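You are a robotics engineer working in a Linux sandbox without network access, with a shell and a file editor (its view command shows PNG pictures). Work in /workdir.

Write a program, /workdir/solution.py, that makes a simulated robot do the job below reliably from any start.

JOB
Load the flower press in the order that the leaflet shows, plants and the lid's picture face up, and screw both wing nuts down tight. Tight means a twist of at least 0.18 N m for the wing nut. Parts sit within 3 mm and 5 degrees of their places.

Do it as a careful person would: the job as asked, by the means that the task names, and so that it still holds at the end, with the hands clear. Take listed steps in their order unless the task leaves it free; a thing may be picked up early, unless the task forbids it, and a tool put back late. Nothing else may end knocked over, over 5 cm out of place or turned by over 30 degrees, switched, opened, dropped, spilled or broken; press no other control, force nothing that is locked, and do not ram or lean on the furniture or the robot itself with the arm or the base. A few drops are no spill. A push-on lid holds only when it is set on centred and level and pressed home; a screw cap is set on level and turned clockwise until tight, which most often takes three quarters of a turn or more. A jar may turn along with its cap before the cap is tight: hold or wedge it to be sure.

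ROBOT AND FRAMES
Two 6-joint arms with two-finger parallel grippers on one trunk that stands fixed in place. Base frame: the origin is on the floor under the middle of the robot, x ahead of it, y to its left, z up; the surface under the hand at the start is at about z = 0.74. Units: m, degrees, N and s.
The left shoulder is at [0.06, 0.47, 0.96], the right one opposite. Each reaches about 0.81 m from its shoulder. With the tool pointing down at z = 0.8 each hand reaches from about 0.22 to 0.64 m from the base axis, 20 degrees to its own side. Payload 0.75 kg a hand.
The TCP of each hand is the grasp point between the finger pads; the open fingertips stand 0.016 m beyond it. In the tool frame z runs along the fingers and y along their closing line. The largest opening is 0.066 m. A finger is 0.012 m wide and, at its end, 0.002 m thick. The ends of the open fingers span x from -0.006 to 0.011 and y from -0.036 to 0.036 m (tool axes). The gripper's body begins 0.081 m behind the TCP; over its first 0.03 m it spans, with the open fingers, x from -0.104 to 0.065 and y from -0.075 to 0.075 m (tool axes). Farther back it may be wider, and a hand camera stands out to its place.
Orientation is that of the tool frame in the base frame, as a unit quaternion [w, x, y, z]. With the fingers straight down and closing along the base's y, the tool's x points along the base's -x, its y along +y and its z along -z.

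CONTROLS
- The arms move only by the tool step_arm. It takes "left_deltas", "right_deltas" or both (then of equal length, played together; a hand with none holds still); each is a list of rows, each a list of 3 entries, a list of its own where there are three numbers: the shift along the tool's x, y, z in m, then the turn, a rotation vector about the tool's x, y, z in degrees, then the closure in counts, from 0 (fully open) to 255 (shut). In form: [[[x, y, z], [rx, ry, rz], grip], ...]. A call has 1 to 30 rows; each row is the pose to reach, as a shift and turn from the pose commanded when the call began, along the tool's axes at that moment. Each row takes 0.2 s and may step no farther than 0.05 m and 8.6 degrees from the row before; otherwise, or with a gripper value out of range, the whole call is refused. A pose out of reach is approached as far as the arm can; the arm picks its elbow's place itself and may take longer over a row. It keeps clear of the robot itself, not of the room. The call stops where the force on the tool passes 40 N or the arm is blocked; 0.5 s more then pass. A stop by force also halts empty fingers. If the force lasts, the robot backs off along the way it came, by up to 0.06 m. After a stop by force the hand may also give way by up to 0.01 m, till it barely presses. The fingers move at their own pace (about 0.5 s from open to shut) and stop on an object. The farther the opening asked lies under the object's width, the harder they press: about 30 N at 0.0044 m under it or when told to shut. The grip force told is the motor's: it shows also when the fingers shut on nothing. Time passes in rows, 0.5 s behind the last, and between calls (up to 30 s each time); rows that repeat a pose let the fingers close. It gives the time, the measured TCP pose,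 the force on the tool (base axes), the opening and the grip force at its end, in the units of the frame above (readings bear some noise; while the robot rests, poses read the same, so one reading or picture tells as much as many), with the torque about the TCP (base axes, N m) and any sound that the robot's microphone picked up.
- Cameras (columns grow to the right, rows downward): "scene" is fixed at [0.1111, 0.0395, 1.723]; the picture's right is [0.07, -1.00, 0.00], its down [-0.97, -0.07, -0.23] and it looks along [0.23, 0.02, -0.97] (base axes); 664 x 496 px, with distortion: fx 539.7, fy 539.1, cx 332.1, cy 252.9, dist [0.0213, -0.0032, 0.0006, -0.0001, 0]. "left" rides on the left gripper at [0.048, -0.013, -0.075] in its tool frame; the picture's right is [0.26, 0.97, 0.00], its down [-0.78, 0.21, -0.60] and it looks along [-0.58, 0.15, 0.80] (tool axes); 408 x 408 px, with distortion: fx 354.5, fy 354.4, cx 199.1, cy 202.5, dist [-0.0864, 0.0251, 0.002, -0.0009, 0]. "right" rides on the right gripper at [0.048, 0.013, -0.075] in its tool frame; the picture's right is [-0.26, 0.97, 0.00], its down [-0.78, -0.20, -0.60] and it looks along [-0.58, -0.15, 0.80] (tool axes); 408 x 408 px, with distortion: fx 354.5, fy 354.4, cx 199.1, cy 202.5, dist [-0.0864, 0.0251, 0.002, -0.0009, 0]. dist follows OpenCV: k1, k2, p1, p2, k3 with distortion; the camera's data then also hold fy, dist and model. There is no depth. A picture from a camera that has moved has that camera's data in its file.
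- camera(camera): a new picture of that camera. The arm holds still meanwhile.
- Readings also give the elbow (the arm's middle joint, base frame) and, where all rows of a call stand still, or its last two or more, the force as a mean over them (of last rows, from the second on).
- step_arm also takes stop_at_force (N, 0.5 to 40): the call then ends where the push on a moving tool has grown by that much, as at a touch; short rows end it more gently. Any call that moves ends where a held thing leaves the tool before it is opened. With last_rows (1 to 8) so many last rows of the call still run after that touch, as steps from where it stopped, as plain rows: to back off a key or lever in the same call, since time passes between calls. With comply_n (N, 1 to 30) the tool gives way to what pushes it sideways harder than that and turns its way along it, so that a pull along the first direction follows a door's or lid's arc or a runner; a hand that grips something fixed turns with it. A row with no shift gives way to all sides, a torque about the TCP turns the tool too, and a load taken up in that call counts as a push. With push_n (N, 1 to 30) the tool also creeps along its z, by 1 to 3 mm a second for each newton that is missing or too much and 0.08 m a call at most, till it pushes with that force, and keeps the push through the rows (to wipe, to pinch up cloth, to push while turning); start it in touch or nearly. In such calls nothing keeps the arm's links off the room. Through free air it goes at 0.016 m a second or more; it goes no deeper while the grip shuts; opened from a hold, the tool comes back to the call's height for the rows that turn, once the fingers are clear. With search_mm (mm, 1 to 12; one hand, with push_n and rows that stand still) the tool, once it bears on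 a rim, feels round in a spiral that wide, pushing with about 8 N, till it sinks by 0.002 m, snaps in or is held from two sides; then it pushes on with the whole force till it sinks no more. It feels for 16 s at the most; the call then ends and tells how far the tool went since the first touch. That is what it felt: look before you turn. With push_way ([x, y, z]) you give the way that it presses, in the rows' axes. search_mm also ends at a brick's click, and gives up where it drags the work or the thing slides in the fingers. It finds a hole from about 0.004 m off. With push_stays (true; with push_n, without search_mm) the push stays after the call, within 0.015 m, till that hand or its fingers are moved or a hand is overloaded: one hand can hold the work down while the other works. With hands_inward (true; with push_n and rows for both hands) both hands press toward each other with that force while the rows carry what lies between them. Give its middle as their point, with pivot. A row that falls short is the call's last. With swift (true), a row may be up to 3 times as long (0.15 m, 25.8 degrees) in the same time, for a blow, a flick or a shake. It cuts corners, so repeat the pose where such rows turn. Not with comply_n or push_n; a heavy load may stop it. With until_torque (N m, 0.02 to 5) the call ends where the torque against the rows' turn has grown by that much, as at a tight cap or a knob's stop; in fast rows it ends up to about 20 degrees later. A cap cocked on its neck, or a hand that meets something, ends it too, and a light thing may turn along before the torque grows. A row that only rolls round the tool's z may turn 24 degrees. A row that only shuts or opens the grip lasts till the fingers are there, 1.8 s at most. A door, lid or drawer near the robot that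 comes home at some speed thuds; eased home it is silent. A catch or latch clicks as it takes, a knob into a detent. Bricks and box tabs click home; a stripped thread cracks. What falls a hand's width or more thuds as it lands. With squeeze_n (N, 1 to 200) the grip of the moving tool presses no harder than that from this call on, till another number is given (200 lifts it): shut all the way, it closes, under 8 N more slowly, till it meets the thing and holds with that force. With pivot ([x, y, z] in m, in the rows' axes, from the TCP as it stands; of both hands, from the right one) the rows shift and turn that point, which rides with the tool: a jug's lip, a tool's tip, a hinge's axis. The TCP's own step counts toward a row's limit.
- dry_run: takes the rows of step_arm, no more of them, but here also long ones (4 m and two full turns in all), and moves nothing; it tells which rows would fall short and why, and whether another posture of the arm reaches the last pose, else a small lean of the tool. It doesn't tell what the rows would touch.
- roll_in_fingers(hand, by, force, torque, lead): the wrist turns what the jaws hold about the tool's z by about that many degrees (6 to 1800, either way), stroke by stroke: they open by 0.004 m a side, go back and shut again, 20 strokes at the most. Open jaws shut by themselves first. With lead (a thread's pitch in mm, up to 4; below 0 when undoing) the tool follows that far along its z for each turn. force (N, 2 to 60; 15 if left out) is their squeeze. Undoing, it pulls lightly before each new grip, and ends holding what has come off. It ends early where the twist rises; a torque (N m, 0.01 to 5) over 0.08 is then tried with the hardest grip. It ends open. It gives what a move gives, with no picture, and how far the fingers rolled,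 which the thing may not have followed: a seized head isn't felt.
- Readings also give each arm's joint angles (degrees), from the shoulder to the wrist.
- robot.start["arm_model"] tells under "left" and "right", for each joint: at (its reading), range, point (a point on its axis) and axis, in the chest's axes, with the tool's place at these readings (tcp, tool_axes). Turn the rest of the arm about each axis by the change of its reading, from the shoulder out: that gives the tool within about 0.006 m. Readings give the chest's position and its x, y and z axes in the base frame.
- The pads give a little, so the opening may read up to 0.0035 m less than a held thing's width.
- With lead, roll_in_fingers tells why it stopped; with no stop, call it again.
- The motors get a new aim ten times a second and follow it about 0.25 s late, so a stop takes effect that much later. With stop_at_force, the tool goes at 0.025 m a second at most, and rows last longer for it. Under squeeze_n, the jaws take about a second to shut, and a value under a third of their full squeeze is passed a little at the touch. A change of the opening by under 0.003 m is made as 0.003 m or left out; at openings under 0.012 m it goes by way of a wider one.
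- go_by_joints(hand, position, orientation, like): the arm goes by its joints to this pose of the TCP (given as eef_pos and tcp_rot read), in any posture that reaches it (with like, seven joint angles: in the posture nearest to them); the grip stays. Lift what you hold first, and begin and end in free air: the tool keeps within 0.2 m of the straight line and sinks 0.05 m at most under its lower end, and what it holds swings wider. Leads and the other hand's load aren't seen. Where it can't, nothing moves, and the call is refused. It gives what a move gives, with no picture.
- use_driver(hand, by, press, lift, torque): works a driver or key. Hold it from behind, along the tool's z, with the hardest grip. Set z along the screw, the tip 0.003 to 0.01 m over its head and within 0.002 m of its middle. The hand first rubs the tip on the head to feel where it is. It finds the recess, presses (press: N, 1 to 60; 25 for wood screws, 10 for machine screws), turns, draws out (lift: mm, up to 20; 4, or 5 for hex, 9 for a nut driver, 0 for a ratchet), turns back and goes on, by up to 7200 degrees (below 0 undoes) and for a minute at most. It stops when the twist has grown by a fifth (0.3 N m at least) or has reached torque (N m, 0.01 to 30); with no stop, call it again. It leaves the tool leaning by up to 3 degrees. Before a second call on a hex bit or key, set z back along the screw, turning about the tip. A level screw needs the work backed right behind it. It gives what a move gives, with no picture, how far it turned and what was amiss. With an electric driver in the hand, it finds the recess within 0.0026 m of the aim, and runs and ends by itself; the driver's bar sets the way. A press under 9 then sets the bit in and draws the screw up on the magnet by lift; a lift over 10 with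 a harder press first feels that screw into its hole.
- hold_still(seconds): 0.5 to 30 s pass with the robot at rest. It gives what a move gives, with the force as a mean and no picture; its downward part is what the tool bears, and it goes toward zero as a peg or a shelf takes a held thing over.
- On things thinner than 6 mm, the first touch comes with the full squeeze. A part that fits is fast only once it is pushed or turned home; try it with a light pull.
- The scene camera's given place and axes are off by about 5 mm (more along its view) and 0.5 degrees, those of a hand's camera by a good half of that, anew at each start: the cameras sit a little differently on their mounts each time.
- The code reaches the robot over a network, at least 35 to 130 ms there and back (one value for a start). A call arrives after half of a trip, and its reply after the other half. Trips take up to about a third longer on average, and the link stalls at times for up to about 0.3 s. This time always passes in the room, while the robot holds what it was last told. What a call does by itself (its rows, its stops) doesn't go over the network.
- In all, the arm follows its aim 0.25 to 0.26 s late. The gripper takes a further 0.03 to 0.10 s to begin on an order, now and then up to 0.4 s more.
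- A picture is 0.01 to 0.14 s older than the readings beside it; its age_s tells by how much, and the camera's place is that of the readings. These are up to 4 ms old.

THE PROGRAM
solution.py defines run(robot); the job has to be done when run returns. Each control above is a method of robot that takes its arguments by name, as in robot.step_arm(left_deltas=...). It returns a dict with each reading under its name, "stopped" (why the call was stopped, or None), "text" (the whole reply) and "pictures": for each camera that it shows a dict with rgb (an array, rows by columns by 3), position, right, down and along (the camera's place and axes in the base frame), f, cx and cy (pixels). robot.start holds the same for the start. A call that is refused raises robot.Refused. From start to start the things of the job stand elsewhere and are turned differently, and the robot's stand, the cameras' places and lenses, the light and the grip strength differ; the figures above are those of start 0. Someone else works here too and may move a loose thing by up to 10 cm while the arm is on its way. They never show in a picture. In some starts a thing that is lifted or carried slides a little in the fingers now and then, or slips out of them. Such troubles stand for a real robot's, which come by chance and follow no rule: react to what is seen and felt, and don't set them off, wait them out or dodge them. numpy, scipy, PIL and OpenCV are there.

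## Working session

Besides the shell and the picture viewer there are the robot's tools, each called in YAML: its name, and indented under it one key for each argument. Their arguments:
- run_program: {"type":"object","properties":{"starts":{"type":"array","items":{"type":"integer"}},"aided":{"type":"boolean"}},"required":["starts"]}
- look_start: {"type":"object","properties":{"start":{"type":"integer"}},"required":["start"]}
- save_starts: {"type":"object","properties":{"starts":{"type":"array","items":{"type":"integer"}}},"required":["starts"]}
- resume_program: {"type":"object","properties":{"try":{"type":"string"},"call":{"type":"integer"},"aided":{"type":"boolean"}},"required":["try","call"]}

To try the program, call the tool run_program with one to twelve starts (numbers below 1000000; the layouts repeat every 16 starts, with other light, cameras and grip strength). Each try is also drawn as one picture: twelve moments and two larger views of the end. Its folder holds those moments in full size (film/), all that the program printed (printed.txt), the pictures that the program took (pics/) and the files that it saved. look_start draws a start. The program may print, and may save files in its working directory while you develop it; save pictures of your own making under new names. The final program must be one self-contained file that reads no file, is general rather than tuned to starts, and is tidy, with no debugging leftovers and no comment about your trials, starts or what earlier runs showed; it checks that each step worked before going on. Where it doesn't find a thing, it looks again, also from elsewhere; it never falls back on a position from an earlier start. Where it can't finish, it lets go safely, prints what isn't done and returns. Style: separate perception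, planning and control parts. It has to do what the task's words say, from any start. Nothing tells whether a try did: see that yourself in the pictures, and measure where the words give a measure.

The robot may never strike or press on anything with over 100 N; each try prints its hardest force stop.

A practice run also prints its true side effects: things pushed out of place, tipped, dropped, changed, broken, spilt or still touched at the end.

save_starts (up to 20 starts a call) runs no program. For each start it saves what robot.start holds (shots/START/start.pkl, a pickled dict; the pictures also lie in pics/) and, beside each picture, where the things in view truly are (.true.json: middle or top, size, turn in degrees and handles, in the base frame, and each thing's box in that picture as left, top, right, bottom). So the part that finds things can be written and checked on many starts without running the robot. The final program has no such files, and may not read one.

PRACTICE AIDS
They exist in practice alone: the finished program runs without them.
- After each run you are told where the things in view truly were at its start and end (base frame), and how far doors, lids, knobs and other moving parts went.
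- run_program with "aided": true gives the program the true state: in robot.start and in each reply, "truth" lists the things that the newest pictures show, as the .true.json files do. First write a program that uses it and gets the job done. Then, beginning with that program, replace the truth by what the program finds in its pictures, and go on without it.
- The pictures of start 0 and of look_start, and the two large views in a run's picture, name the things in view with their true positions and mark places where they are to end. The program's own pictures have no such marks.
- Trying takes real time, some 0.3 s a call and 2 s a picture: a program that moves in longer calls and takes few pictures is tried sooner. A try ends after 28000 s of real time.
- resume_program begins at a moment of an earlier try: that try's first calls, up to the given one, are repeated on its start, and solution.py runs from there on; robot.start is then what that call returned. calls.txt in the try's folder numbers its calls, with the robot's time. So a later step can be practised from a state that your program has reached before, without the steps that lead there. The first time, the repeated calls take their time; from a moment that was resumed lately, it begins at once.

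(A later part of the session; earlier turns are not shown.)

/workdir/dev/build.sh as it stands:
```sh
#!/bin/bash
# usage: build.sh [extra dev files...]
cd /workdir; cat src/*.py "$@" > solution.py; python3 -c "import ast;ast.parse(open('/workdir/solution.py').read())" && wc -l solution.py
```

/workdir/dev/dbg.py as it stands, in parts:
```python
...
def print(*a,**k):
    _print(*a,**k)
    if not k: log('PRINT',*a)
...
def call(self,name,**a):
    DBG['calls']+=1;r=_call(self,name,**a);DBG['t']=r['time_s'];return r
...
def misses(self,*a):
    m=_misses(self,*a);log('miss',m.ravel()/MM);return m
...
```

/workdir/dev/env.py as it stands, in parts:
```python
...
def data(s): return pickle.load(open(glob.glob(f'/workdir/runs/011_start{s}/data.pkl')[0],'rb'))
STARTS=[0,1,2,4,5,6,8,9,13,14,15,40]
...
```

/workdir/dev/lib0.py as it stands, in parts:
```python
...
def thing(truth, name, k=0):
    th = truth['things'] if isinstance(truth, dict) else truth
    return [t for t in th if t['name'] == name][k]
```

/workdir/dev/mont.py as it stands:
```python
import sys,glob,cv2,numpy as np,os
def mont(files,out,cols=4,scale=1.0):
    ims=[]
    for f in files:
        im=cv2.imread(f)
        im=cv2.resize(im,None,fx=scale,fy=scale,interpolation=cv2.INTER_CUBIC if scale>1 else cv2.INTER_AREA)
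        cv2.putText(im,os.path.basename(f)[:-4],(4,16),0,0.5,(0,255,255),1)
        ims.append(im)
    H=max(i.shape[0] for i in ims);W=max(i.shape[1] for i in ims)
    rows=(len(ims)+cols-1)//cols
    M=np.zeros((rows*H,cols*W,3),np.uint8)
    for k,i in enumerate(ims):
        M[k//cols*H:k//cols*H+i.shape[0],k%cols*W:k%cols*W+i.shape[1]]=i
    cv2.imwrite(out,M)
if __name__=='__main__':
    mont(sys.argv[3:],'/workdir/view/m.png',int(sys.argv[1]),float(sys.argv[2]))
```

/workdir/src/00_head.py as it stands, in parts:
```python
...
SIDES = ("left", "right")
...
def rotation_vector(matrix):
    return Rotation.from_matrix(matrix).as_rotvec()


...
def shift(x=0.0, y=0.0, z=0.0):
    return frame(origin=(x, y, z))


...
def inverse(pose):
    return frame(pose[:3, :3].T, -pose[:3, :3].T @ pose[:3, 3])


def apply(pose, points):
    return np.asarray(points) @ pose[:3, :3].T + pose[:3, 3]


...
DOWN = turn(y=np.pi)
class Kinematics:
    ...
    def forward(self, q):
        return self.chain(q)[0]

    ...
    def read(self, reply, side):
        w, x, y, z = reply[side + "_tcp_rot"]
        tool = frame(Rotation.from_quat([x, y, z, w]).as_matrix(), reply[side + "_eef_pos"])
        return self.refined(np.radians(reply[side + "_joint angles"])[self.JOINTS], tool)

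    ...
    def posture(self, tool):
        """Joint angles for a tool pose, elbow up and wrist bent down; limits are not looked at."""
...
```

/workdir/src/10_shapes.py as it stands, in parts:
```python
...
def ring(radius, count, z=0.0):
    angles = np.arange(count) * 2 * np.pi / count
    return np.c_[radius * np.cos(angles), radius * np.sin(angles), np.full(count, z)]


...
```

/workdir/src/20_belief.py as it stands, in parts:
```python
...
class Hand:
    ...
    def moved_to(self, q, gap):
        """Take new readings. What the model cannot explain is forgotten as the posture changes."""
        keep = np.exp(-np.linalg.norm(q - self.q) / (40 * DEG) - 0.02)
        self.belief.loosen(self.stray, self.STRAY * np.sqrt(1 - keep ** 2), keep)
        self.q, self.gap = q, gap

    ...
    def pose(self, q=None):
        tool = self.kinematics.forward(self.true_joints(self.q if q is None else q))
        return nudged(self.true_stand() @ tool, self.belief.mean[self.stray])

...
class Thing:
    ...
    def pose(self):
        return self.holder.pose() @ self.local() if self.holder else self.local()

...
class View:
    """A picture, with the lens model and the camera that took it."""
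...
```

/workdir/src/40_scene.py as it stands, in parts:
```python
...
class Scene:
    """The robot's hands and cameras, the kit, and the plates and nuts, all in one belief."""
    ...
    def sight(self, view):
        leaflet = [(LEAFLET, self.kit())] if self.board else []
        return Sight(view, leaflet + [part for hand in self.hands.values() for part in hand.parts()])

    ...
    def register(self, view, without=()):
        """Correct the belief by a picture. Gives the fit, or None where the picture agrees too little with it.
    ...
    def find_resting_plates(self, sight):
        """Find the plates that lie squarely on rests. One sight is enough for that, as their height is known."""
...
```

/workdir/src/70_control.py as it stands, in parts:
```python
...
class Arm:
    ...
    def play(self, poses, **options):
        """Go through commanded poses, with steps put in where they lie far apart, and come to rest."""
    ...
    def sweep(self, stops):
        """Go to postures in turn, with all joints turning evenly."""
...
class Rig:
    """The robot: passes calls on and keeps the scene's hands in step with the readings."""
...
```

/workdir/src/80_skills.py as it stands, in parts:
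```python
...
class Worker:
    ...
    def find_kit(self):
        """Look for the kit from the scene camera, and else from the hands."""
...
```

View /workdir/runs/029_start6/film.png

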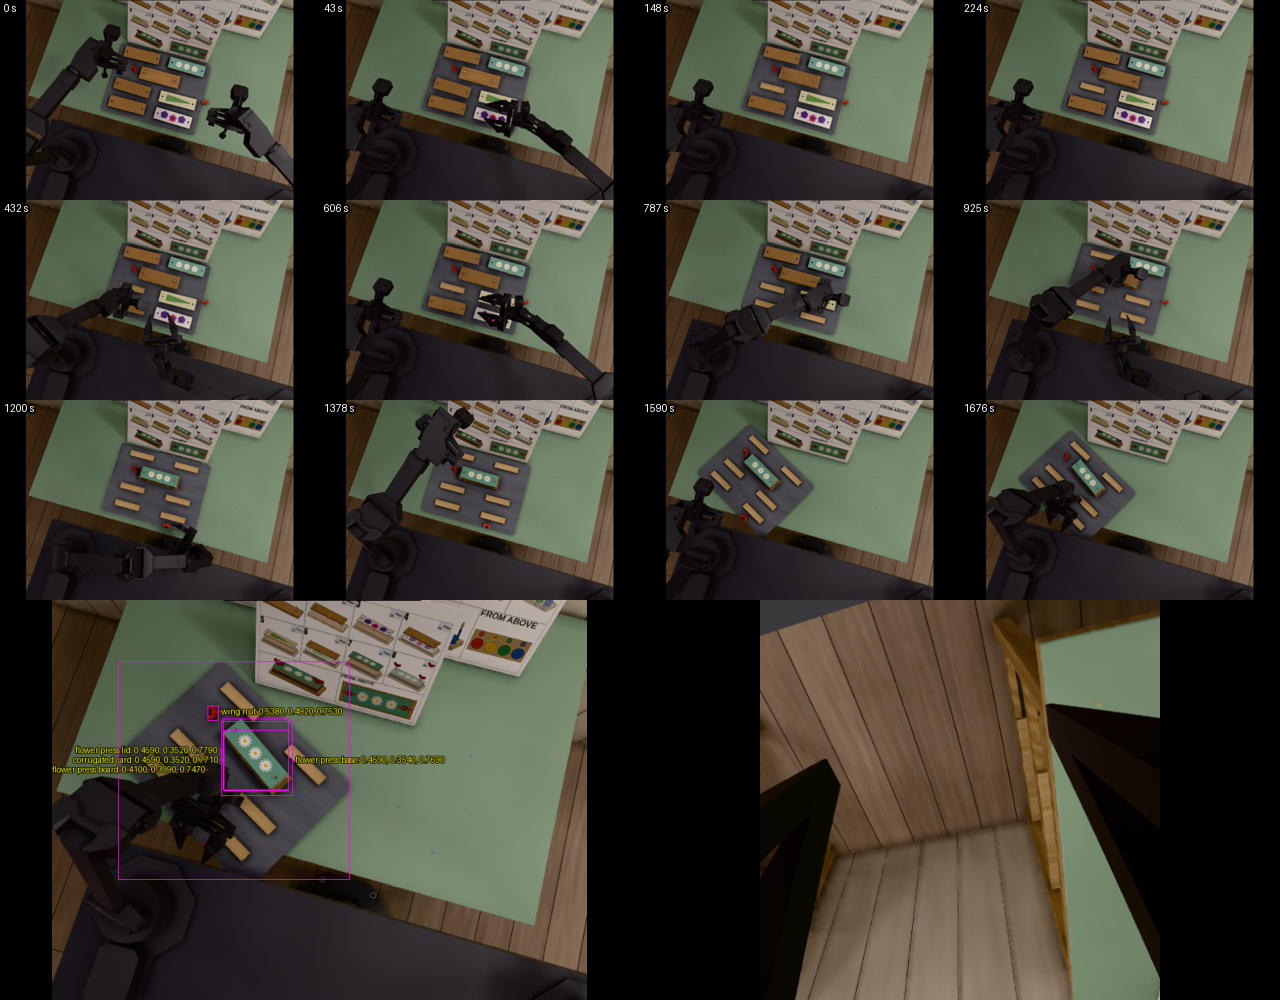

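```bash
cd /workdir; grep -v "^ *[0-9]* *[0-9]* *pic" runs/029_start6/log.txt | cut -c1-190 | awk '$1>540' | head -120; sed -n '/^7[0-6][0-9] /p' runs/029_start6/moves.txt | cut -c1-150 | tail -32
```

```text
 542 1088  EXAMINE nut@[325 117 759] t28
 550 1116    !! a nut is not where it was
 550 1116  PRINT Trying again, as a nut is not where it was
 550 1116  RECOVER
 556 1126  SURVEY
 577 1178    FIND_PRESS 
 577 1178    -> True
 577 1178  => base@[501 205 758] t0 nut@[295 105 754] t97 nut@[520 332 759] t120
 577 1178    vs nut[0 1 0] y-0 t97/96 nut[0 0 1] y-1 t120/118
 577 1178  EXAMINE nut@[295 105 754] t97
 582 1200    TEXT left hand out of reach, approached as far as the arm can: row 13 (row 13: the arm would meet the robot's body; short by 0.004 m and 0.0 degrees)
 584 1200  => nut@[295 104 755] t95
 584 1200    vs nut[0 0 1] y-1 t95/96
 584 1200  EXAMINE nut@[520 332 759] t120
 591 1219  => nut@[519 332 759] t121
 591 1219    vs nut[0 0 1] y-0 t121/118
 591 1219  MOVE_NUT nut@[295 104 755] t95 left
 591 1219    TAKE nut@[295 104 755] t95 grip(left w40 lean53 x1 c4.2)->[373 206 747] t10 lean43
 594 1236      TEXT left hand out of reach, approached as far as the arm can: row 10 (row 10: the arm would meet the robot's body; short by 0.003 m and 0.0 degrees)
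 597 1237        vs nut[0 0 1] y-0 t95/96
 598 1239      TEXT left hand out of reach, approached as far as the arm can: row 5 (row 5: the arm would meet the robot's body; short by 0.012 m and 0.0 degrees)
 599 1239        vs nut[0 0 1] y-1 t94/96
 600 1244      TEXT left hand out of reach, approached as far as the arm can: row 16 (row 16: the arm would meet the robot's body; short by 0.007 m and 0.0 degrees)
 601 1249      TEXT left hand out of reach, approached as far as the arm can: row 24 (row 24: the arm would meet the robot's body; short by 0.005 m and 0.0 degrees)
 602 1250      TEXT left hand out of reach, approached as far as the arm can: row 1 (row 1: the arm would meet the robot's body; short by 0.003 m and 0.0 degrees)
 604 1256      TEXT left hand out of reach, approached as far as the arm can: row 2 (row 2: the arm would meet the robot's body; short by 0.005 m and 0.0 degrees)
 606 1262      TEXT left hand out of reach, approached as far as the arm can: row 2 (row 2: the arm would meet the robot's body; short by 0.005 m and 0.0 degrees)
 608 1269      TEXT left hand out of reach, approached as far as the arm can: row 1 (row 1: the arm would meet the robot's body; short by 0.003 m and 0.0 degrees)
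 610 1272      !! the left hand does not hold what it should
 610 1272    !! the left hand does not hold what it should
 610 1272  PRINT Trying again, as the left hand does not hold what it should
 610 1272  RECOVER
 616 1282  SURVEY
 624 1302    TEXT left hand out of reach, approached as far as the arm can: row 4 (row 4: joint 5 at its end (1 is at the shoulder); short by 0.006 m and 0.0 degrees)
 626 1304    TEXT left hand out of reach, approached as far as the arm can: row 1 (row 1: joint 5 at its end (1 is at the shoulder); short by 0.041 m and 4.0 degrees)
 629 1308    TEXT left hand out of reach, approached as far as the arm can: row 5 (row 5: joint 5 at its end (1 is at the shoulder); short by 0.034 m and 2.0 degrees)
 639 1332    FIND_PRESS 
 639 1332    -> True
 639 1332  => base@[501 205 758] t0 nut@[295 107 747] t69 nut@[520 332 759] t118
 639 1332    vs nut[ 0  2 -3] y2 t69/96 nut[0 0 1] y-1 t118/118
 639 1332  EXAMINE nut@[295 107 747] t69
 641 1341    TEXT left hand out of reach, approached as far as the arm can: row 6 (row 6: joint 5 at its end (1 is at the shoulder); short by 0.036 m and 8.0 degrees)
 649 1360  => nut@[295 104 751] t94
 649 1360    vs nut[ 0  0 -2] y0 t94/96
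 649 1360  EXAMINE nut@[521 331 758] t116
 651 1365    TEXT left hand out of reach, approached as far as the arm can: row 6 (row 6: joint 5 at its end (1 is at the shoulder); short by 0.039 m and 6.0 degrees)
 654 1367    TEXT left hand out of reach, approached as far as the arm can: row 1 (row 1: joint 5 at its end (1 is at the shoulder); short by 0.02 m and 7.0 degrees)
 657 1370  => nut@[520 332 755] t82
 657 1370    vs nut[-1  1  4] y1 t82/118
 657 1370  MOVE_NUT nut@[295 104 751] t94 left
 657 1370    TAKE nut@[295 104 751] t94 grip(left w40 lean58 x0 c4.5)->[373 206 747] t10 lean48
 658 1374      TEXT left hand out of reach, approached as far as the arm can: row 4 (row 4: joint 5 at its end (1 is at the shoulder); short by 0.029 m and 6.0 degrees)
 659 1376      TEXT left hand out of reach, approached as far as the arm can: row 4 (row 4: joint 5 at its end (1 is at the shoulder); short by 0.008 m and 3.0 degrees)
 663 1378        vs nut[ 1  1 -2] y1 t95/96
 664 1380      TEXT left hand out of reach, approached as far as the arm can: row 1 (row 1: joint 5 at its end (1 is at the shoulder); short by 0.026 m and 8.0 degrees)
 668 1392      _SEARCH nut@[296 105 752] t95 [296.1 105.1 751.5] 
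 668 1392      -> False
 668 1392        vs nut[ 1  1 -2] y1 t95/96
 668 1392      !! the nut is not where it was
 668 1392    !! the nut is not where it was
 668 1392  PRINT Trying again, as the nut is not where it was
 668 1392  RECOVER
 670 1395    TEXT left hand out of reach, approached as far as the arm can: row 5 (row 5: the arm is stretched; short by 0.005 m and 0.0 degrees)
 674 1401  SURVEY
 675 1402    TEXT left hand out of reach, approached as far as the arm can: row 1 (row 1: the arm is stretched; short by 0.037 m and 4.0 degrees)
 676 1403    TEXT left hand out of reach, approached as far as the arm can: row 1 (row 1: the arm is stretched; short by 0.034 m and 6.0 degrees)
 683 1424    TEXT left hand out of reach, approached as far as the arm can: row 23 (row 23: the arm would meet the robot's body; short by 0.005 m and 8.0 degrees)
 684 1425    TEXT left hand out of reach, approached as far as the arm can: row 1 (row 1: the arm would meet the robot's body; short by 0.008 m and 4.0 degrees)
 687 1428    TEXT left hand out of reach, approached as far as the arm can: row 8 (row 8: joint 2 at its end (1 is at the shoulder); short by 0.037 m and 8.0 degrees)
 689 1430    TEXT left hand out of reach, approached as far as the arm can: row 1 (row 1: joint 2 at its end (1 is at the shoulder); short by 0.02 m and 7.0 degrees)
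 690 1431    TEXT left hand out of reach, approached as far as the arm can: row 2 (row 2: joint 2 at its end (1 is at the shoulder); short by 0.029 m and 6.0 degrees)
 698 1451    FIND_PRESS 
 698 1451    -> True
 698 1451  => base@[501 205 758] t0 nut@[295 104 754] t99 nut@[521 330 758] t113
 698 1451    vs nut[ 1  0 -1] y-1 t99/96 nut[ 0 -1  1] y1 t113/118
 698 1451  EXAMINE nut@[295 104 754] t99
 700 1459    TEXT left hand out of reach, approached as far as the arm can: row 11 (row 11: the arm would meet the robot's body; short by 0.015 m and 4.0 degrees)
 701 1460    TEXT left hand out of reach, approached as far as the arm can: row 2 (row 2: joint 6 at its end (1 is at the shoulder); short by 0.013 m and 1.0 degrees)
 703 1462    TEXT left hand out of reach, approached as far as the arm can: row 1 (row 1: joint 6 at its end (1 is at the shoulder); short by 0.019 m and 7.0 degrees)
 704 1462    TEXT left hand out of reach, approached as far as the arm can: row 2 (row 2: the arm would meet the robot's body; short by 0.01 m and 2.0 degrees)
 705 1462    !! a nut is not where it was
 705 1462  PRINT Trying again, as a nut is not where it was
 705 1462  RECOVER
 707 1465    TEXT left hand out of reach, approached as far as the arm can: row 1 (row 1: joint 6 at its end (1 is at the shoulder); short by 0.032 m and 6.0 degrees)
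 711 1471  SURVEY
 712 1472    TEXT left hand out of reach, approached as far as the arm can: row 1 (row 1: the arm would meet the robot's body; short by 0.007 m and 1.0 degrees)
 713 1475    TEXT stops so far: 1, the hardest at 40 N stopped in row 11 (left hand): the force on the tool passed its limit at 40 N (the readings are from after the stop); the commanded pos
 713 1475    !! the left arm was stopped in row 11 (left hand): the force on the tool passed its limit at 40 N (the readings are from after the stop); the commanded pose is now the measured 
 713 1475  PRINT Trying again, as the left arm was stopped in row 11 (left hand): the force on the tool passed its limit at 40 N (the readings are from after the stop); the commanded pose is
 713 1475  RECOVER
 714 1476    TEXT stops so far: 1, the hardest at 40 N
 715 1478    TEXT stops so far: 1, the hardest at 40 N
 716 1479    TEXT stops so far: 1, the hardest at 40 N
 717 1480    TEXT stops so far: 1, the hardest at 40 N
 718 1482    TEXT stops so far: 1, the hardest at 40 N
 719 1484    TEXT stops so far: 1, the hardest at 40 N
 719 1484  SURVEY
 720 1489    TEXT stops so far: 1, the hardest at 40 N
 721 1494    TEXT stops so far: 1, the hardest at 40 N
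 722 1497    TEXT stops so far: 1, the hardest at 40 N
 724 1502    TEXT stops so far: 1, the hardest at 40 N
 726 1506    TEXT stops so far: 1, the hardest at 40 N
 728 1511    TEXT stops so far: 1, the hardest at 40 N
 730 1517    TEXT stops so far: 1, the hardest at 40 N
 731 1519    TEXT stops so far: 1, the hardest at 40 N
 732 1524    TEXT stops so far: 1, the hardest at 40 N
 733 1525    TEXT stops so far: 1, the hardest at 40 N
 735 1530    TEXT stops so far: 1, the hardest at 40 N
 737 1535    TEXT stops so far: 1, the hardest at 40 N
 739 1542    TEXT stops so far: 1, the hardest at 40 N
 740 1545    TEXT stops so far: 1, the hardest at 40 N
 740 1545    FIND_PRESS 
 740 1545    -> False
 740 1545  => base@[501 205 758] t0 nut@[250 402 754] t100 nut@[561 492 757] t119
 740 1545    vs nut[-16 210  -1] y-3 t100/96 nut[-12 210   0] y15 t119/96
 740 1545  EXAMINE nut@[250 402 754] t100
 741 1550    TEXT stops so far: 1, the hardest at 40 N
 742 1554    TEXT stops so far: 1, the hardest at 40 N
 744 1557    TEXT left hand out of reach, approached as far as the arm can: row 7 (row 7: the arm would meet the robot's body; short by 0.003 m and 2.0 degrees) stops so far: 1, the hardest 
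 745 1560    TEXT stops so far: 1, the hardest at 40 N
722 r n8 q [  0.4 -38.5 138.2   0.3  79.8  -0.2] cmd-q [ 3.6  0.9  2.3 -2.8 -2.5  4.1] F [1.4, -1.0, 1.5] gap 65.8 stops so far: 1, the hardest at 40 
724 l n20 q [-17.9   0.4 124.4  70.8  76.   21.2] cmd-q [-0.1 -0.5 -0.5 -0.1 -0.9  0.6] F [-3.0, -1.0, -0.4] gap 65.8 stops so far: 1, the hardest at 
726 l n10 q [ -8.1  -4.6 144.6  76.8  82.5  -4.1] cmd-q [ 0.5 -0.7  0.4  0.2 -0.6 -0. ] F [1.9, 1.3, -0.5] gap 65.8 stops so far: 1, the hardest at 40
728 l n12 q [  5.6   8.2 149.9 108.8  62.  -19. ] cmd-q [ 0.3  0.   0.6  0.9 -0.6 -0.5] F [0.1, 0.7, 1.3] gap 65.8 stops so far: 1, the hardest at 40 
730 l n24 q [ -1.2 -37.  138.5   3.5  78.4  -2.4] cmd-q [ 1.1 -0.4 -1.1 -1.2  0.5  2.1] F [0.0, -1.0, -1.4] gap 65.8 stops so far: 1, the hardest at 4
731 l n3 q [ -1.4 -37.9 138.2   1.6  78.7  -1.9] cmd-q [ 1.3 -0.3 -1.  -1.2  0.5  2. ] F [1.1, -0.8, -1.5] gap 65.8 stops so far: 1, the hardest at 40
732 r n24 q [ 44.5   2.1 119.5  81.6  39.   35.6] cmd-q [ 0.8  3.3  0.5  3.4 -1.2 -4. ] F [-1.8, -1.5, -0.2] gap 65.8 stops so far: 1, the hardest at 
733 r n2 q [ 44.7   2.3 119.4  82.9  38.7  35.5] cmd-q [ 0.7  3.4  0.5  2.5 -1.1 -3.8] F [-1.4, -1.3, 0.7] gap 65.8 stops so far: 1, the hardest at 40
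735 r n16 q [ 62.6  33.8  84.9 108.1  23.2  17.5] cmd-q [ 0.4  3.2 -0.1  5.1  0.5 -5.3] F [-1.8, -2.5, 1.0] gap 65.8 stops so far: 1, the hardest at 4
737 r n18 q [39.  59.8 40.1 72.5 47.9 53.2] cmd-q [-0.1  2.2  0.4  0.1 -0.6 -1.7] F [-4.3, -3.6, 0.8] gap 65.8 stops so far: 1, the hardest at 40 N
739 r n24 q [  8.7 -10.7 111.5  21.5  73.6  10.9] cmd-q [ 1.4  0.5  2.2 -2.2 -2.7  0.9] F [2.5, -0.1, 0.8] gap 65.8 stops so far: 1, the hardest at 40
740 r n13 q [ -2.8 -35.8 136.9   3.1  81.6  -5.3] cmd-q [ 2.8  0.8  2.2 -2.6 -2.5  3.2] F [1.6, 0.1, 1.5] gap 65.8 stops so far: 1, the hardest at 40 
741 r n4 q [ -0.8 -37.2 137.8   0.9  79.6  -3.6] cmd-q [ 3.6  1.   2.1 -2.8 -2.6  4.5] F [1.1, -1.5, 0.1] gap 65.8 stops so far: 1, the hardest at 40 
742 l n15 q [ -9.7  20.2 131.6  26.1  75.  -10.3] cmd-q [-0.7 -0.2 -0.1 -0.4 -0.1  0.5] F [-2.0, 0.2, 0.8] gap 65.8 stops so far: 1, the hardest at 40
744 l n24 q [-14.9   8.1 138.6  20.5  81.8 -10.9] cmd-q [ 57.3   3.7   0.8 -31.6   5.3   8.3] F [1.2, 1.5, 1.0] gap 65.8 left hand out of reach, appro
745 l n14 q [ -1.6  22.6 121.   -1.9  80.1  -6.6] cmd-q [ 59.3   6.8   7.5 -27.8   2.    6.2] F [-2.3, -0.8, 1.1] gap 65.8 stops so far: 1, the hardes
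748 l n24 q [-36.6  26.9 132.4  20.4  72.6 -14.6] cmd-q [ 19.4  15.3 -41.4  22.2   1.9  43.7] F [0.6, 1.0, 0.6] gap 65.8 left hand out of reach, appro
749 l n5 q [-37.   29.8 127.8  28.6  77.5  -9.4] cmd-q [ 17.3  14.9 -41.3  20.8  -4.1  43.1] F [-0.7, -1.3, 1.1] gap 65.8 stops so far: 1, the hardest
751 l n24 q [-42.   30.6 128.4  21.5  78.2 -12.9] cmd-q [ 32.4  -1.5  -5.4 -31.9   0.4   2.5] F [0.9, 0.2, 0.9] gap 65.8 left hand out of reach, appro
752 l n24 q [-13.1  42.4  90.1 -41.9  76.5 -35.1] cmd-q [ 41.1  -2.1  15.2 -27.9  -6.1   9.3] F [-3.1, 0.3, 1.3] gap 65.8 stops so far: 1, the hardest
753 l n4 q [-15.9  48.8  83.4 -43.1  75.  -36.6] cmd-q [ 40.7  -2.5  14.1 -28.3  -5.9   8.4] F [-3.5, -1.8, 1.0] gap 65.8 stops so far: 1, the hardest
755 l n3 q [-16.   48.9  83.2 -43.1  75.  -36.7] cmd-q [ 40.8  -2.6  14.3 -28.3  -6.    8.5] F [-4.1, -1.1, 1.3] gap 65.8 stops so far: 1, the hardest
756 l n15 q [-25.7  45.   88.6 -29.3  72.3 -28. ] cmd-q [ 16.7  -1.7  -2.  -15.6   4.   -4.7] F [1.1, 0.7, -0.2] gap 65.8 stops so far: 2, the hardest
757 l n3 q [-25.6  45.   88.6 -29.4  72.4 -28. ] cmd-q [-0.1 -0.   0.   0.1 -0.1  0. ] F [0.1, -0.1, 0.5] gap 65.8 stops so far: 2, the hardest at 48 
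758 r n3 q [ -0.6 -37.3 138.    0.8  79.4  -3.5] cmd-q [ 3.3  1.   1.9 -2.7 -2.4  4.4] F [0.2, 0.9, -0.9] gap 65.8 stops so far: 2, the hardest at 48 
759 r n8 q [ -1.5 -37.7 128.5   1.   89.6  -4.7] cmd-q [ 4.3  0.3  1.6 -2.8 -2.2  4.7] F [0.1, 0.3, -1.3] gap 65.8 stops so far: 2, the hardest at 48 
760 r n3 q [ -1.5 -37.7 128.4   1.   89.6  -4.7] cmd-q [ 4.3  0.4  1.7 -2.8 -2.2  4.7] F [-0.5, 0.0, -1.2] gap 65.8 stops so far: 2, the hardest at 48
761 l n24 q [  1.2 -37.9 137.2  -0.8  79.9   0.7] cmd-q [-1.  -0.3  0.4  1.  -0.3 -0.5] F [0.3, 0.7, 1.3] gap 65.8 stops so far: 2, the hardest at 48 
762 r n5 q [  0.5 -36.4 138.1   0.1  79.5  -0.4] cmd-q [ 3.6  1.2  2.3 -2.8 -2.6  4.8] F [0.7, -0.8, 1.1] gap 65.8 stops so far: 2, the hardest at 48 
764 l n23 q [-32.5 -20.3 144.6  64.8  85.2  15.7] cmd-q [-0.9  0.7  0.4  0.8  0.3 -0.4] F [0.8, -0.3, 1.0] gap 65.8 stops so far: 2, the hardest at 48
766 l n14 q [  4.4   9.4 126.7  85.1  73.5   1.7] cmd-q [-0.2  0.4 -0.8  0.9  0.8 -0.7] F [-2.4, 0.4, 1.0] gap 65.8 stops so far: 2, the hardest at 48
768 l n8 q [  8.4   5.5 133.5  88.8  50.   13.8] cmd-q [-0.1 -0.7  0.1  0.9  0.7 -0.2] F [2.8, 0.7, -1.7] gap 65.8 stops so far: 2, the hardest at 48 
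```

```bash
cd /workdir/runs/029_start6; ls v00[3-5]* v01[3-4]* | tr '\n' ' '; python3 ../../dev/mont.py 2 1.0 v0048_*.jpg v0056_*.jpg v0143_*.jpg v0144_*.jpg; grep -E "^(582|594|600|601|602|603|604|624|625|626) " moves.txt | cut -c1-420; grep -E "^ *(582|600|601) " calls.txt | cut -c1-200
```

```text
v0032_left.jpg v0034_left.jpg v0036_left.jpg v0040_right.jpg v0041_left.jpg v0048_right.jpg v0049_left.jpg v0051_right.jpg v0052_left.jpg v0056_right.jpg v0057_left.jpg v0130_left.jpg v0134_right.jpg v0135_left.jpg v0143_right.jpg v0144_left.jpg v0146_right.jpg v0147_left.jpg v0149_right.jpg 582 l n14 q [ 75.3  62.3  54.  -35.1 118.2 -25. ] cmd-q [ 0.8  0.4 -1.1  0.9 -0.2  0.1] F [-1.2, 6.3, 2.5] gap 66.0 left hand out of reach, approached as far as the arm can: row 13 (row 13: the arm would meet the robot's body; short by 0.004 m and 0.0 degrees)
594 l n14 q [ 78.3  18.9 125.6 -66.2  47.5 -52.7] cmd-q [-2.1  9.8 -8.1 -2.7 -2.7  2.2] F [0.4, 1.1, 0.7] gap 66.0 left hand out of reach, approached as far as the arm can: row 10 (row 10: the arm would meet the robot's body; short by 0.003 m and 0.0 degrees)
600 l n24 q [ 76.7  17.  129.2 -70.5  44.2 -47.3] cmd-q [ -4.   22.8 -17.3  -8.   -5.    8.3] F [-0.6, 2.4, 2.0] gap 50.0 left hand out of reach, approached as far as the arm can: row 16 (row 16: the arm would meet the robot's body; short by 0.007 m and 0.0 degrees)
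601 l n24 q [ 76.   16.8 129.4 -72.8  42.7 -44.9] cmd-q [ -3.8  23.9 -17.9  -8.8  -4.5   9.1] F [-1.0, 1.7, 0.9] gap 50.0 left hand out of reach, approached as far as the arm can: row 24 (row 24: the arm would meet the robot's body; short by 0.005 m and 0.0 degrees)
602 l n8 q [ 76.   16.8 129.4 -72.8  42.7 -44.9] cmd-q [ -3.9  26.3 -19.9  -8.9  -4.5   9.3] F [-0.5, 2.3, 0.6] gap 50.0 left hand out of reach, approached as far as the arm can: row 1 (row 1: the arm would meet the robot's body; short by 0.003 m and 0.0 degrees)
603 l n24 q [ 75.8  17.  129.  -74.5  42.9 -42.6] cmd-q [ -3.8  26.6 -20.3  -8.6  -4.2   8.9] F [-0.2, 2.1, 1.7] gap 50.0 
604 l n7 q [ 75.8  17.1 128.9 -74.5  42.9 -42.6] cmd-q [ -3.8  28.4 -21.8  -8.5  -4.1   8.7] F [-1.3, 2.7, 0.6] gap 50.0 left hand out of reach, approached as far as the arm can: row 2 (row 2: the arm would meet the robot's body; short by 0.005 m and 0.0 degrees)
624 l n23 q [-65.6  25.7  60.7  49.7 125.3  58. ] cmd-q [ 65.9  -7.5  64.5  27.1 -59.  -48.4] F [-2.6, -3.5, -1.7] gap 65.8 left hand out of reach, approached as far as the arm can: row 4 (row 4: joint 5 at its end (1 is at the shoulder); short by 0.006 m and 0.0 degrees)
626 l n24 q [-65.6  26.3  59.4  49.8 125.6  58.9] cmd-q [ 40.9  26.4   1.6   7.4 -33.6  21.9] F [-1.8, -3.0, -1.2] gap 65.8 left hand out of reach, approached as far as the arm can: row 1 (row 1: joint 5 at its end (1 is at the shoulder); short by 0.041 m and 4.0 degrees)
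582 1199.5 s step_arm
600 1243.5 s step_arm
601 1248.9 s step_arm
```

View /workdir/view/m.png

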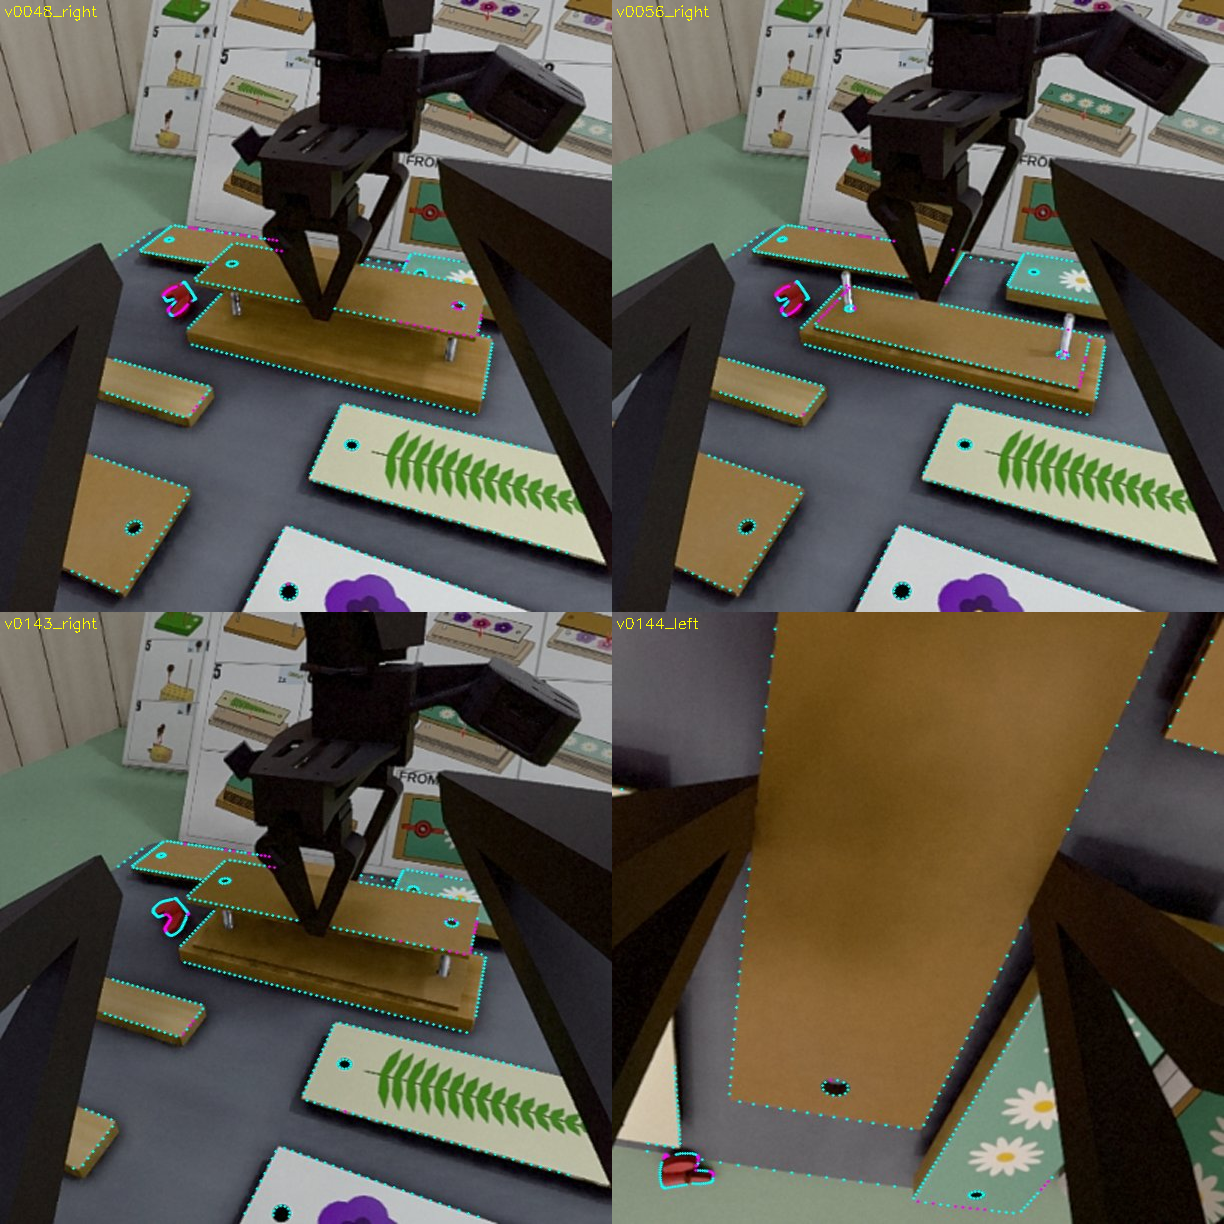

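```bash
cd /workdir; cat > dev/y1.py <<'EOF'

def rows_to(a,poses): return [[(inverse(a.command)@p)[:3,3].round(6).tolist(),np.degrees(rotation_vector((inverse(a.command)@p)[:3,:3])).round(4).tolist(),0] for p in poses]
def extra(r): return ' | '.join(l for l in r['text'].split('\n') if not l.startswith(('left_','right_','time_s','chest','left joints allow','right joints allow')))
def run(robot):
    rig=Rig(robot);a=rig.arms['left'];k=a.kinematics
    b=rig.arms['right'];b.sweep([b.kinematics.posture(shift(.22,-.47,.98)@DOWN)])
    t0=time.time()
    for x,y in ((.06,.1),(.14,.1),(.18,.1),(.2,.1),(.22,.1),(.25,.1)):
        r=robot.dry_run(left_deltas=rows_to(a,[shift(x,y,z)@DOWN for z in (1.0,.9,.88,.86,.84,.82,.8,.78)]));print(x,y,extra(r)[:500])
    print(time.time()-t0,list(r.keys()))
    a.sweep([k.posture(shift(.1,.1,.95)@DOWN)])
    try: a.play([shift(.1,.1,z)@DOWN for z in np.arange(.94,.8,-.01)])
    except Trouble as e: print('T',e)
    print(rig.reply['text'][-500:],rig.reply['stopped'],k.forward(a.hand.q)[:3,3]*1000)
    r=rig.call('step_arm',left_deltas=[[[0,0,-.04],[0,0,0],0]]*3);print(extra(r),k.forward(a.hand.q)[:3,3]*1000)
    T=k.forward(a.hand.q);x,y,z,w=Rotation.from_matrix(T[:3,:3]).as_quat()
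    r=rig.call('go_by_joints',hand='left',position=T[:3,3].tolist(),orientation=[w,x,y,z],like=rig.reply['left_joint angles']);print(extra(r),k.forward(a.hand.q)[:3,3]*1000,r['time_s'])
EOF
dev/build.sh dev/dbg.py dev/y1.py
cat > dev/q4.py <<'EOF'
exec(open('/workdir/dev/env.py').read())
rows=[]
for s in STARTS:
    st,L=data(s);sc=Scene(st)
    for l in L:
        if l['tag'] not in('scene','over','observe'): continue
        for h in SIDES: sc.hands[h].moved_to(l['q'][h],l['gap'][h])
        v=View(l['pic'],sc.cameras[l['cam']])
        if l['cam']=='scene': assert sc.find_kit(v);sc.find_resting_plates(sc.sight(v));print(s,[p.kind for p in sc.pieces])
        f=sc.register(v)
        if not f or l['cam']=='scene': continue
        cam=v.camera.pose()
        for e in f.edges:
            if e.thing.kind not in('base','card','lid','pansy','fern','rest','board'): continue
            P=e.thing.pose();m=e.misses(cam,P);d=np.linalg.norm(apply(P,e.points)-cam[:3,3],axis=1);eye=apply(inverse(P),cam[:3,3])
            for n in range(4):
                k=(e.edge==n)&e.found
                if k.sum()>5:
                    face=(eye-e.points[k].mean(0))@ring(1,4)[n];rows.append((e.thing.kind,n%2,face>0,np.median(m[k]),np.median(d[k])))
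for kind in ('base','card','lid','pansy','fern','rest','board'):
    for long in (0,1):
        for face in (False,True):
            m=np.array([r[3] for r in rows if r[:3]==(kind,long,face)])
            if len(m): print(kind,'long' if long else 'end','facing' if face else 'away',len(m),'median %.2f sd %.2f'%(np.median(m),m.std()))
EOF
python3 dev/q4.py
```

```text
2510 solution.py
0 ['card', 'card', 'card']
1 ['card', 'card', 'card', 'pansy', 'fern', 'lid']
2 ['card', 'card', 'card', 'pansy', 'fern', 'lid']
4 ['card', 'card', 'card']
5 ['card', 'card', 'card', 'pansy']
6 ['card', 'card', 'card', 'pansy', 'fern', 'lid']
8 ['card', 'card', 'card']
9 ['card', 'card', 'card', 'pansy', 'fern', 'lid']
13 ['card', 'card', 'card']
14 ['card', 'card', 'card', 'pansy', 'fern']
15 ['card', 'card', 'card']
40 ['card', 'card', 'card']
base end away 35 median -0.32 sd 0.23
base end facing 39 median -0.48 sd 0.25
base long away 39 median -0.50 sd 0.20
base long facing 39 median -0.40 sd 0.17
card end away 92 median 0.10 sd 0.15
card end facing 33 median 0.42 sd 0.38
card long away 83 median 0.15 sd 0.18
card long facing 82 median 0.20 sd 0.15
lid end away 12 median -0.17 sd 0.13
lid end facing 8 median -0.02 sd 0.06
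lid long away 12 median -0.12 sd 0.10
lid long facing 12 median 0.10 sd 0.13
pansy end away 2 median 0.12 sd 0.07
pansy end facing 5 median 0.18 sd 0.08
pansy long away 2 median 0.12 sd 0.06
pansy long facing 8 median 0.16 sd 0.09
fern end away 6 median -0.04 sd 0.11
fern end facing 10 median 0.15 sd 0.17
fern long away 9 median 0.13 sd 0.13
fern long facing 6 median 0.09 sd 0.10
rest end away 26 median 0.05 sd 0.48
rest end facing 17 median 0.02 sd 0.41
rest long away 39 median -0.05 sd 0.34
rest long facing 31 median 0.06 sd 0.32
board end away 43 median -0.04 sd 0.47
board long away 44 median 0.04 sd 0.51
```

run_program:
  starts: [6]
  aided: true

```text
start 6: the program ran to its end; ended at 17 s after 12 calls; force stops 0; side effects: none; picture: runs/030_start6/film.png
truly, at the start (base frame, m): flower press base middle [0.505, 0.205, 0.769], turned -90.0 degrees; corrugated card middle [0.33, 0.32, 0.757], turned -89.0 degrees; pansy blotter middle [0.33, 0.09, 0.756], turned -91.0 degrees; corrugated card middle [0.418, 0.32, 0.757], turned -91.0 degrees; fern blotter middle [0.418, 0.09, 0.756], turned -89.0 degrees; corrugated card middle [0.59, 0.32, 0.757], turned -89.0 degrees; flower press lid middle [0.59, 0.09, 0.761], turned -91.0 degrees; wing nut middle [0.514, 0.338, 0.753], turned -130.0 degrees; wing nut middle [0.446, -0.043, 0.747], turned 105.0 degrees; flower press board middle [0.455, 0.205, 0.747], turned -90.0 degrees; flower press leaflet middle [0.74, 0.205, 0.873], turned -90.0 degrees
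truly, at the end (base frame, m): flower press base middle [0.505, 0.205, 0.769], turned -90.0 degrees; corrugated card middle [0.33, 0.32, 0.757], turned -89.0 degrees; pansy blotter middle [0.33, 0.09, 0.756], turned -91.0 degrees; corrugated card middle [0.418, 0.32, 0.757], turned -91.0 degrees; fern blotter middle [0.418, 0.09, 0.756], turned -89.0 degrees; corrugated card middle [0.59, 0.32, 0.757], turned -89.0 degrees; flower press lid middle [0.59, 0.09, 0.761], turned -91.0 degrees; wing nut middle [0.514, 0.338, 0.753], turned -130.0 degrees; wing nut middle [0.446, -0.043, 0.747], turned 105.0 degrees; flower press board middle [0.455, 0.205, 0.747], turned -90.0 degrees
0.06 0.1 left hand would fall short: row 5, 6, 7, 8 (row 5: the arm would meet the robot's body; short by 0.013 m and 0.0 degrees; no clear posture reaches the last pose from here)
0.14 0.1 left hand would fall short: row 5, 6, 7, 8 (row 5: the arm would meet the robot's body; short by 0.011 m and 0.0 degrees; no clear posture reaches the last pose from here)
0.18 0.1 left hand would fall short: row 5, 6, 7, 8 (row 5: the arm would meet the robot's body; short by 0.01 m and 0.0 degrees; no clear posture reaches the last pose from here)
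0.2 0.1 every row is in reach
0.22 0.1 every row is in reach
0.25 0.1 every row is in reach
0.662865161895752 ['stopped', 'text', 'every row is in reach', 'truth', 'pictures']
hort by 0.013 m and 0.0 degrees)
right_eef_pos: [0.2217, -0.4695, 0.9819]
right_tcp_rot: [0.014, -0.003, 1.0, 0.009]
right_ft_force: [0.6, 0.8, -0.2]
right_ft_torque: [0.0, 0.02, -0.05]
right_finger_gap: 0.066
right_grasp_force: 0.0
right_joint angles: [-1.1, -38.4, 0.0, 138.1, 1.1, 78.7, -1.7]
right_elbow: [-0.0791, -0.4671, 1.232]
left joints allow a turn about the tool's z of: [260.0, -90.0]
chest position: [-0.0002, 0.0, 0.9601]
chest axes: [[1.0, 0.0, 0.0], [0.0, 1.0, 0.0], [0.0, 0.0, 1.0]] None [102.7  99.6 852.6]
 [102.  106.8 881. ]
 [102.5 107.4 879.1] 17.0
```

```bash
cd /workdir/runs/029_start6; awk '$1>=395 && $1<=552' log.txt | grep -v " pic " | cut -c1-170 | tail -42;  awk '$1>=520 && $1<=552' log.txt | grep " pic " | cut -c1-120; python3 ../../dev/mont.py 4 0.55 $(ls v05[2-4]*.jpg v0550*.jpg | tail -12)
```

```text
 455  925    miss [ 0.   0.   2.4  0.  -0.4  2. ]
 458  928      vs card[0 0 0] y0 t0/0 base[0 0 0] y-1 t0/0
 458  928    miss [ 0.5 -0.1 -2.2  0.5 -0.6 -2.2]
 463  934      vs card[1 0 0] y0 t0/0 base[0 0 0] y-1 t0/0
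 463  934    SEAT card@[502 204 774] t0
 463  934    -> True
 463  934  LOAD grip(left w56 lean32 x-45 c4.9)->[501 205 786] t0 lean32 lid@[589  89 767] t0
 463  934    TAKE lid@[589  89 767] t0 grip(left w56 lean32 x-45 c4.9)->[501 205 786] t0 lean32
 470  956        vs lid[ 0 -1  0] y-0 t0/0
 472  958        vs lid[ 0 -1  0] y-0 t0/0
 482  969        vs lid[ 0 -1 -2] y0 t2/1
 482  969    HOLD_OVER_BOLTS lid@[586  89 806] t2 grip(left w56 lean32 x-45 c4.9)->[501 205 786] t0 lean32 [ 0. -0. 46.] 
 487  984        vs base[-1  0  0] y-1 t0/0 lid[1 0 0] y0 t1/1
 492  992        vs lid[0 0 0] y0 t0/1
 492  992      miss [0.4 0.2 4.2 0.4 0.2 4.9]
 492  992    miss [0.4 0.2 4.2 0.4 0.2 4.9]
 495  994      vs lid[0 0 0] y0 t1/0 base[0 0 0] y-1 t0/0
 495  994    miss [ 0.5 -0.6 -5.1  0.5 -1.5 -4.2]
 500 1000      vs lid[0 0 0] y0 t0/0 base[0 0 0] y-1 t0/0
 500 1000    SEAT lid@[500 204 785] t0
 500 1000    -> True
 500 1000  EXAMINE nut@[435 -46 749] t98
 507 1014  => nut@[435 -46 747] t92
 507 1014    vs nut[0 1 0] y1 t92/96
 507 1014  EXAMINE nut@[521 332 757] t116
 514 1037  => nut@[521 332 759] t117
 514 1037    vs nut[1 0 1] y2 t117/118
 514 1037  MOVE_NUT nut@[435 -46 747] t92 left
 514 1037    TAKE nut@[435 -46 747] t92 grip(right w40 lean86 x-0 c14.3)->[325 117 759] t28 lean59
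 521 1057        vs nut[0 1 0] y-0 t93/96
 523 1059        vs nut[0 0 1] y-0 t94/96
 531 1067        vs nut[-1  0  1] y-1 t95/96
 531 1067    SET_DOWN nut@[436 -47 793] t95 grip(right w40 lean87 x0 c11.8)->[325 117 759] t28 lean59
 534 1077        vs nut[-1  0  0] y-0 t29/31
 536 1080      TEXT right hand out of reach, approached as far as the arm can: row 2 (row 2: the arm would meet the robot's body; short by 0.005 m and 0.0 degrees)
 537 1081      TEXT right hand out of reach, approached as far as the arm can: row 2 (row 2: the arm would meet the robot's body; short by 0.003 m and 0.0 degrees)
 538 1082      TEXT right hand out of reach, approached as far as the arm can: row 2 (row 2: the arm would meet the robot's body; short by 0.004 m and 0.0 degrees)
 539 1083      TEXT right hand out of reach, approached as far as the arm can: row 2 (row 2: the arm would meet the robot's body; short by 0.003 m and 0.0 degrees)
 542 1088  EXAMINE nut@[325 117 759] t28
 550 1116    !! a nut is not where it was
 550 1116  PRINT Trying again, as a nut is not where it was
 550 1116  RECOVER
 521 1057      pic right 0.90 137 | nut 88/104
 521 1057      pic scene 0.93 806 | base 85/85 lid 118/118 nut 16/18 nut 59/104
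 523 1059      pic right 0.92 101 | nut 96/105
 527 1063      pic right 0.95 98 | nut 98/103
 529 1065      pic right 0.92 78 | nut 78/85
 531 1067      pic right 0.92 94 | nut 79/87
 534 1077      pic right 0.84 309 | base 50/57 lid 14/18 nut 72/87 nut 27/38
 546 1103    pic left 0.94 134 | 
 550 1116    pic left 0.94 219 | base 25/29
```

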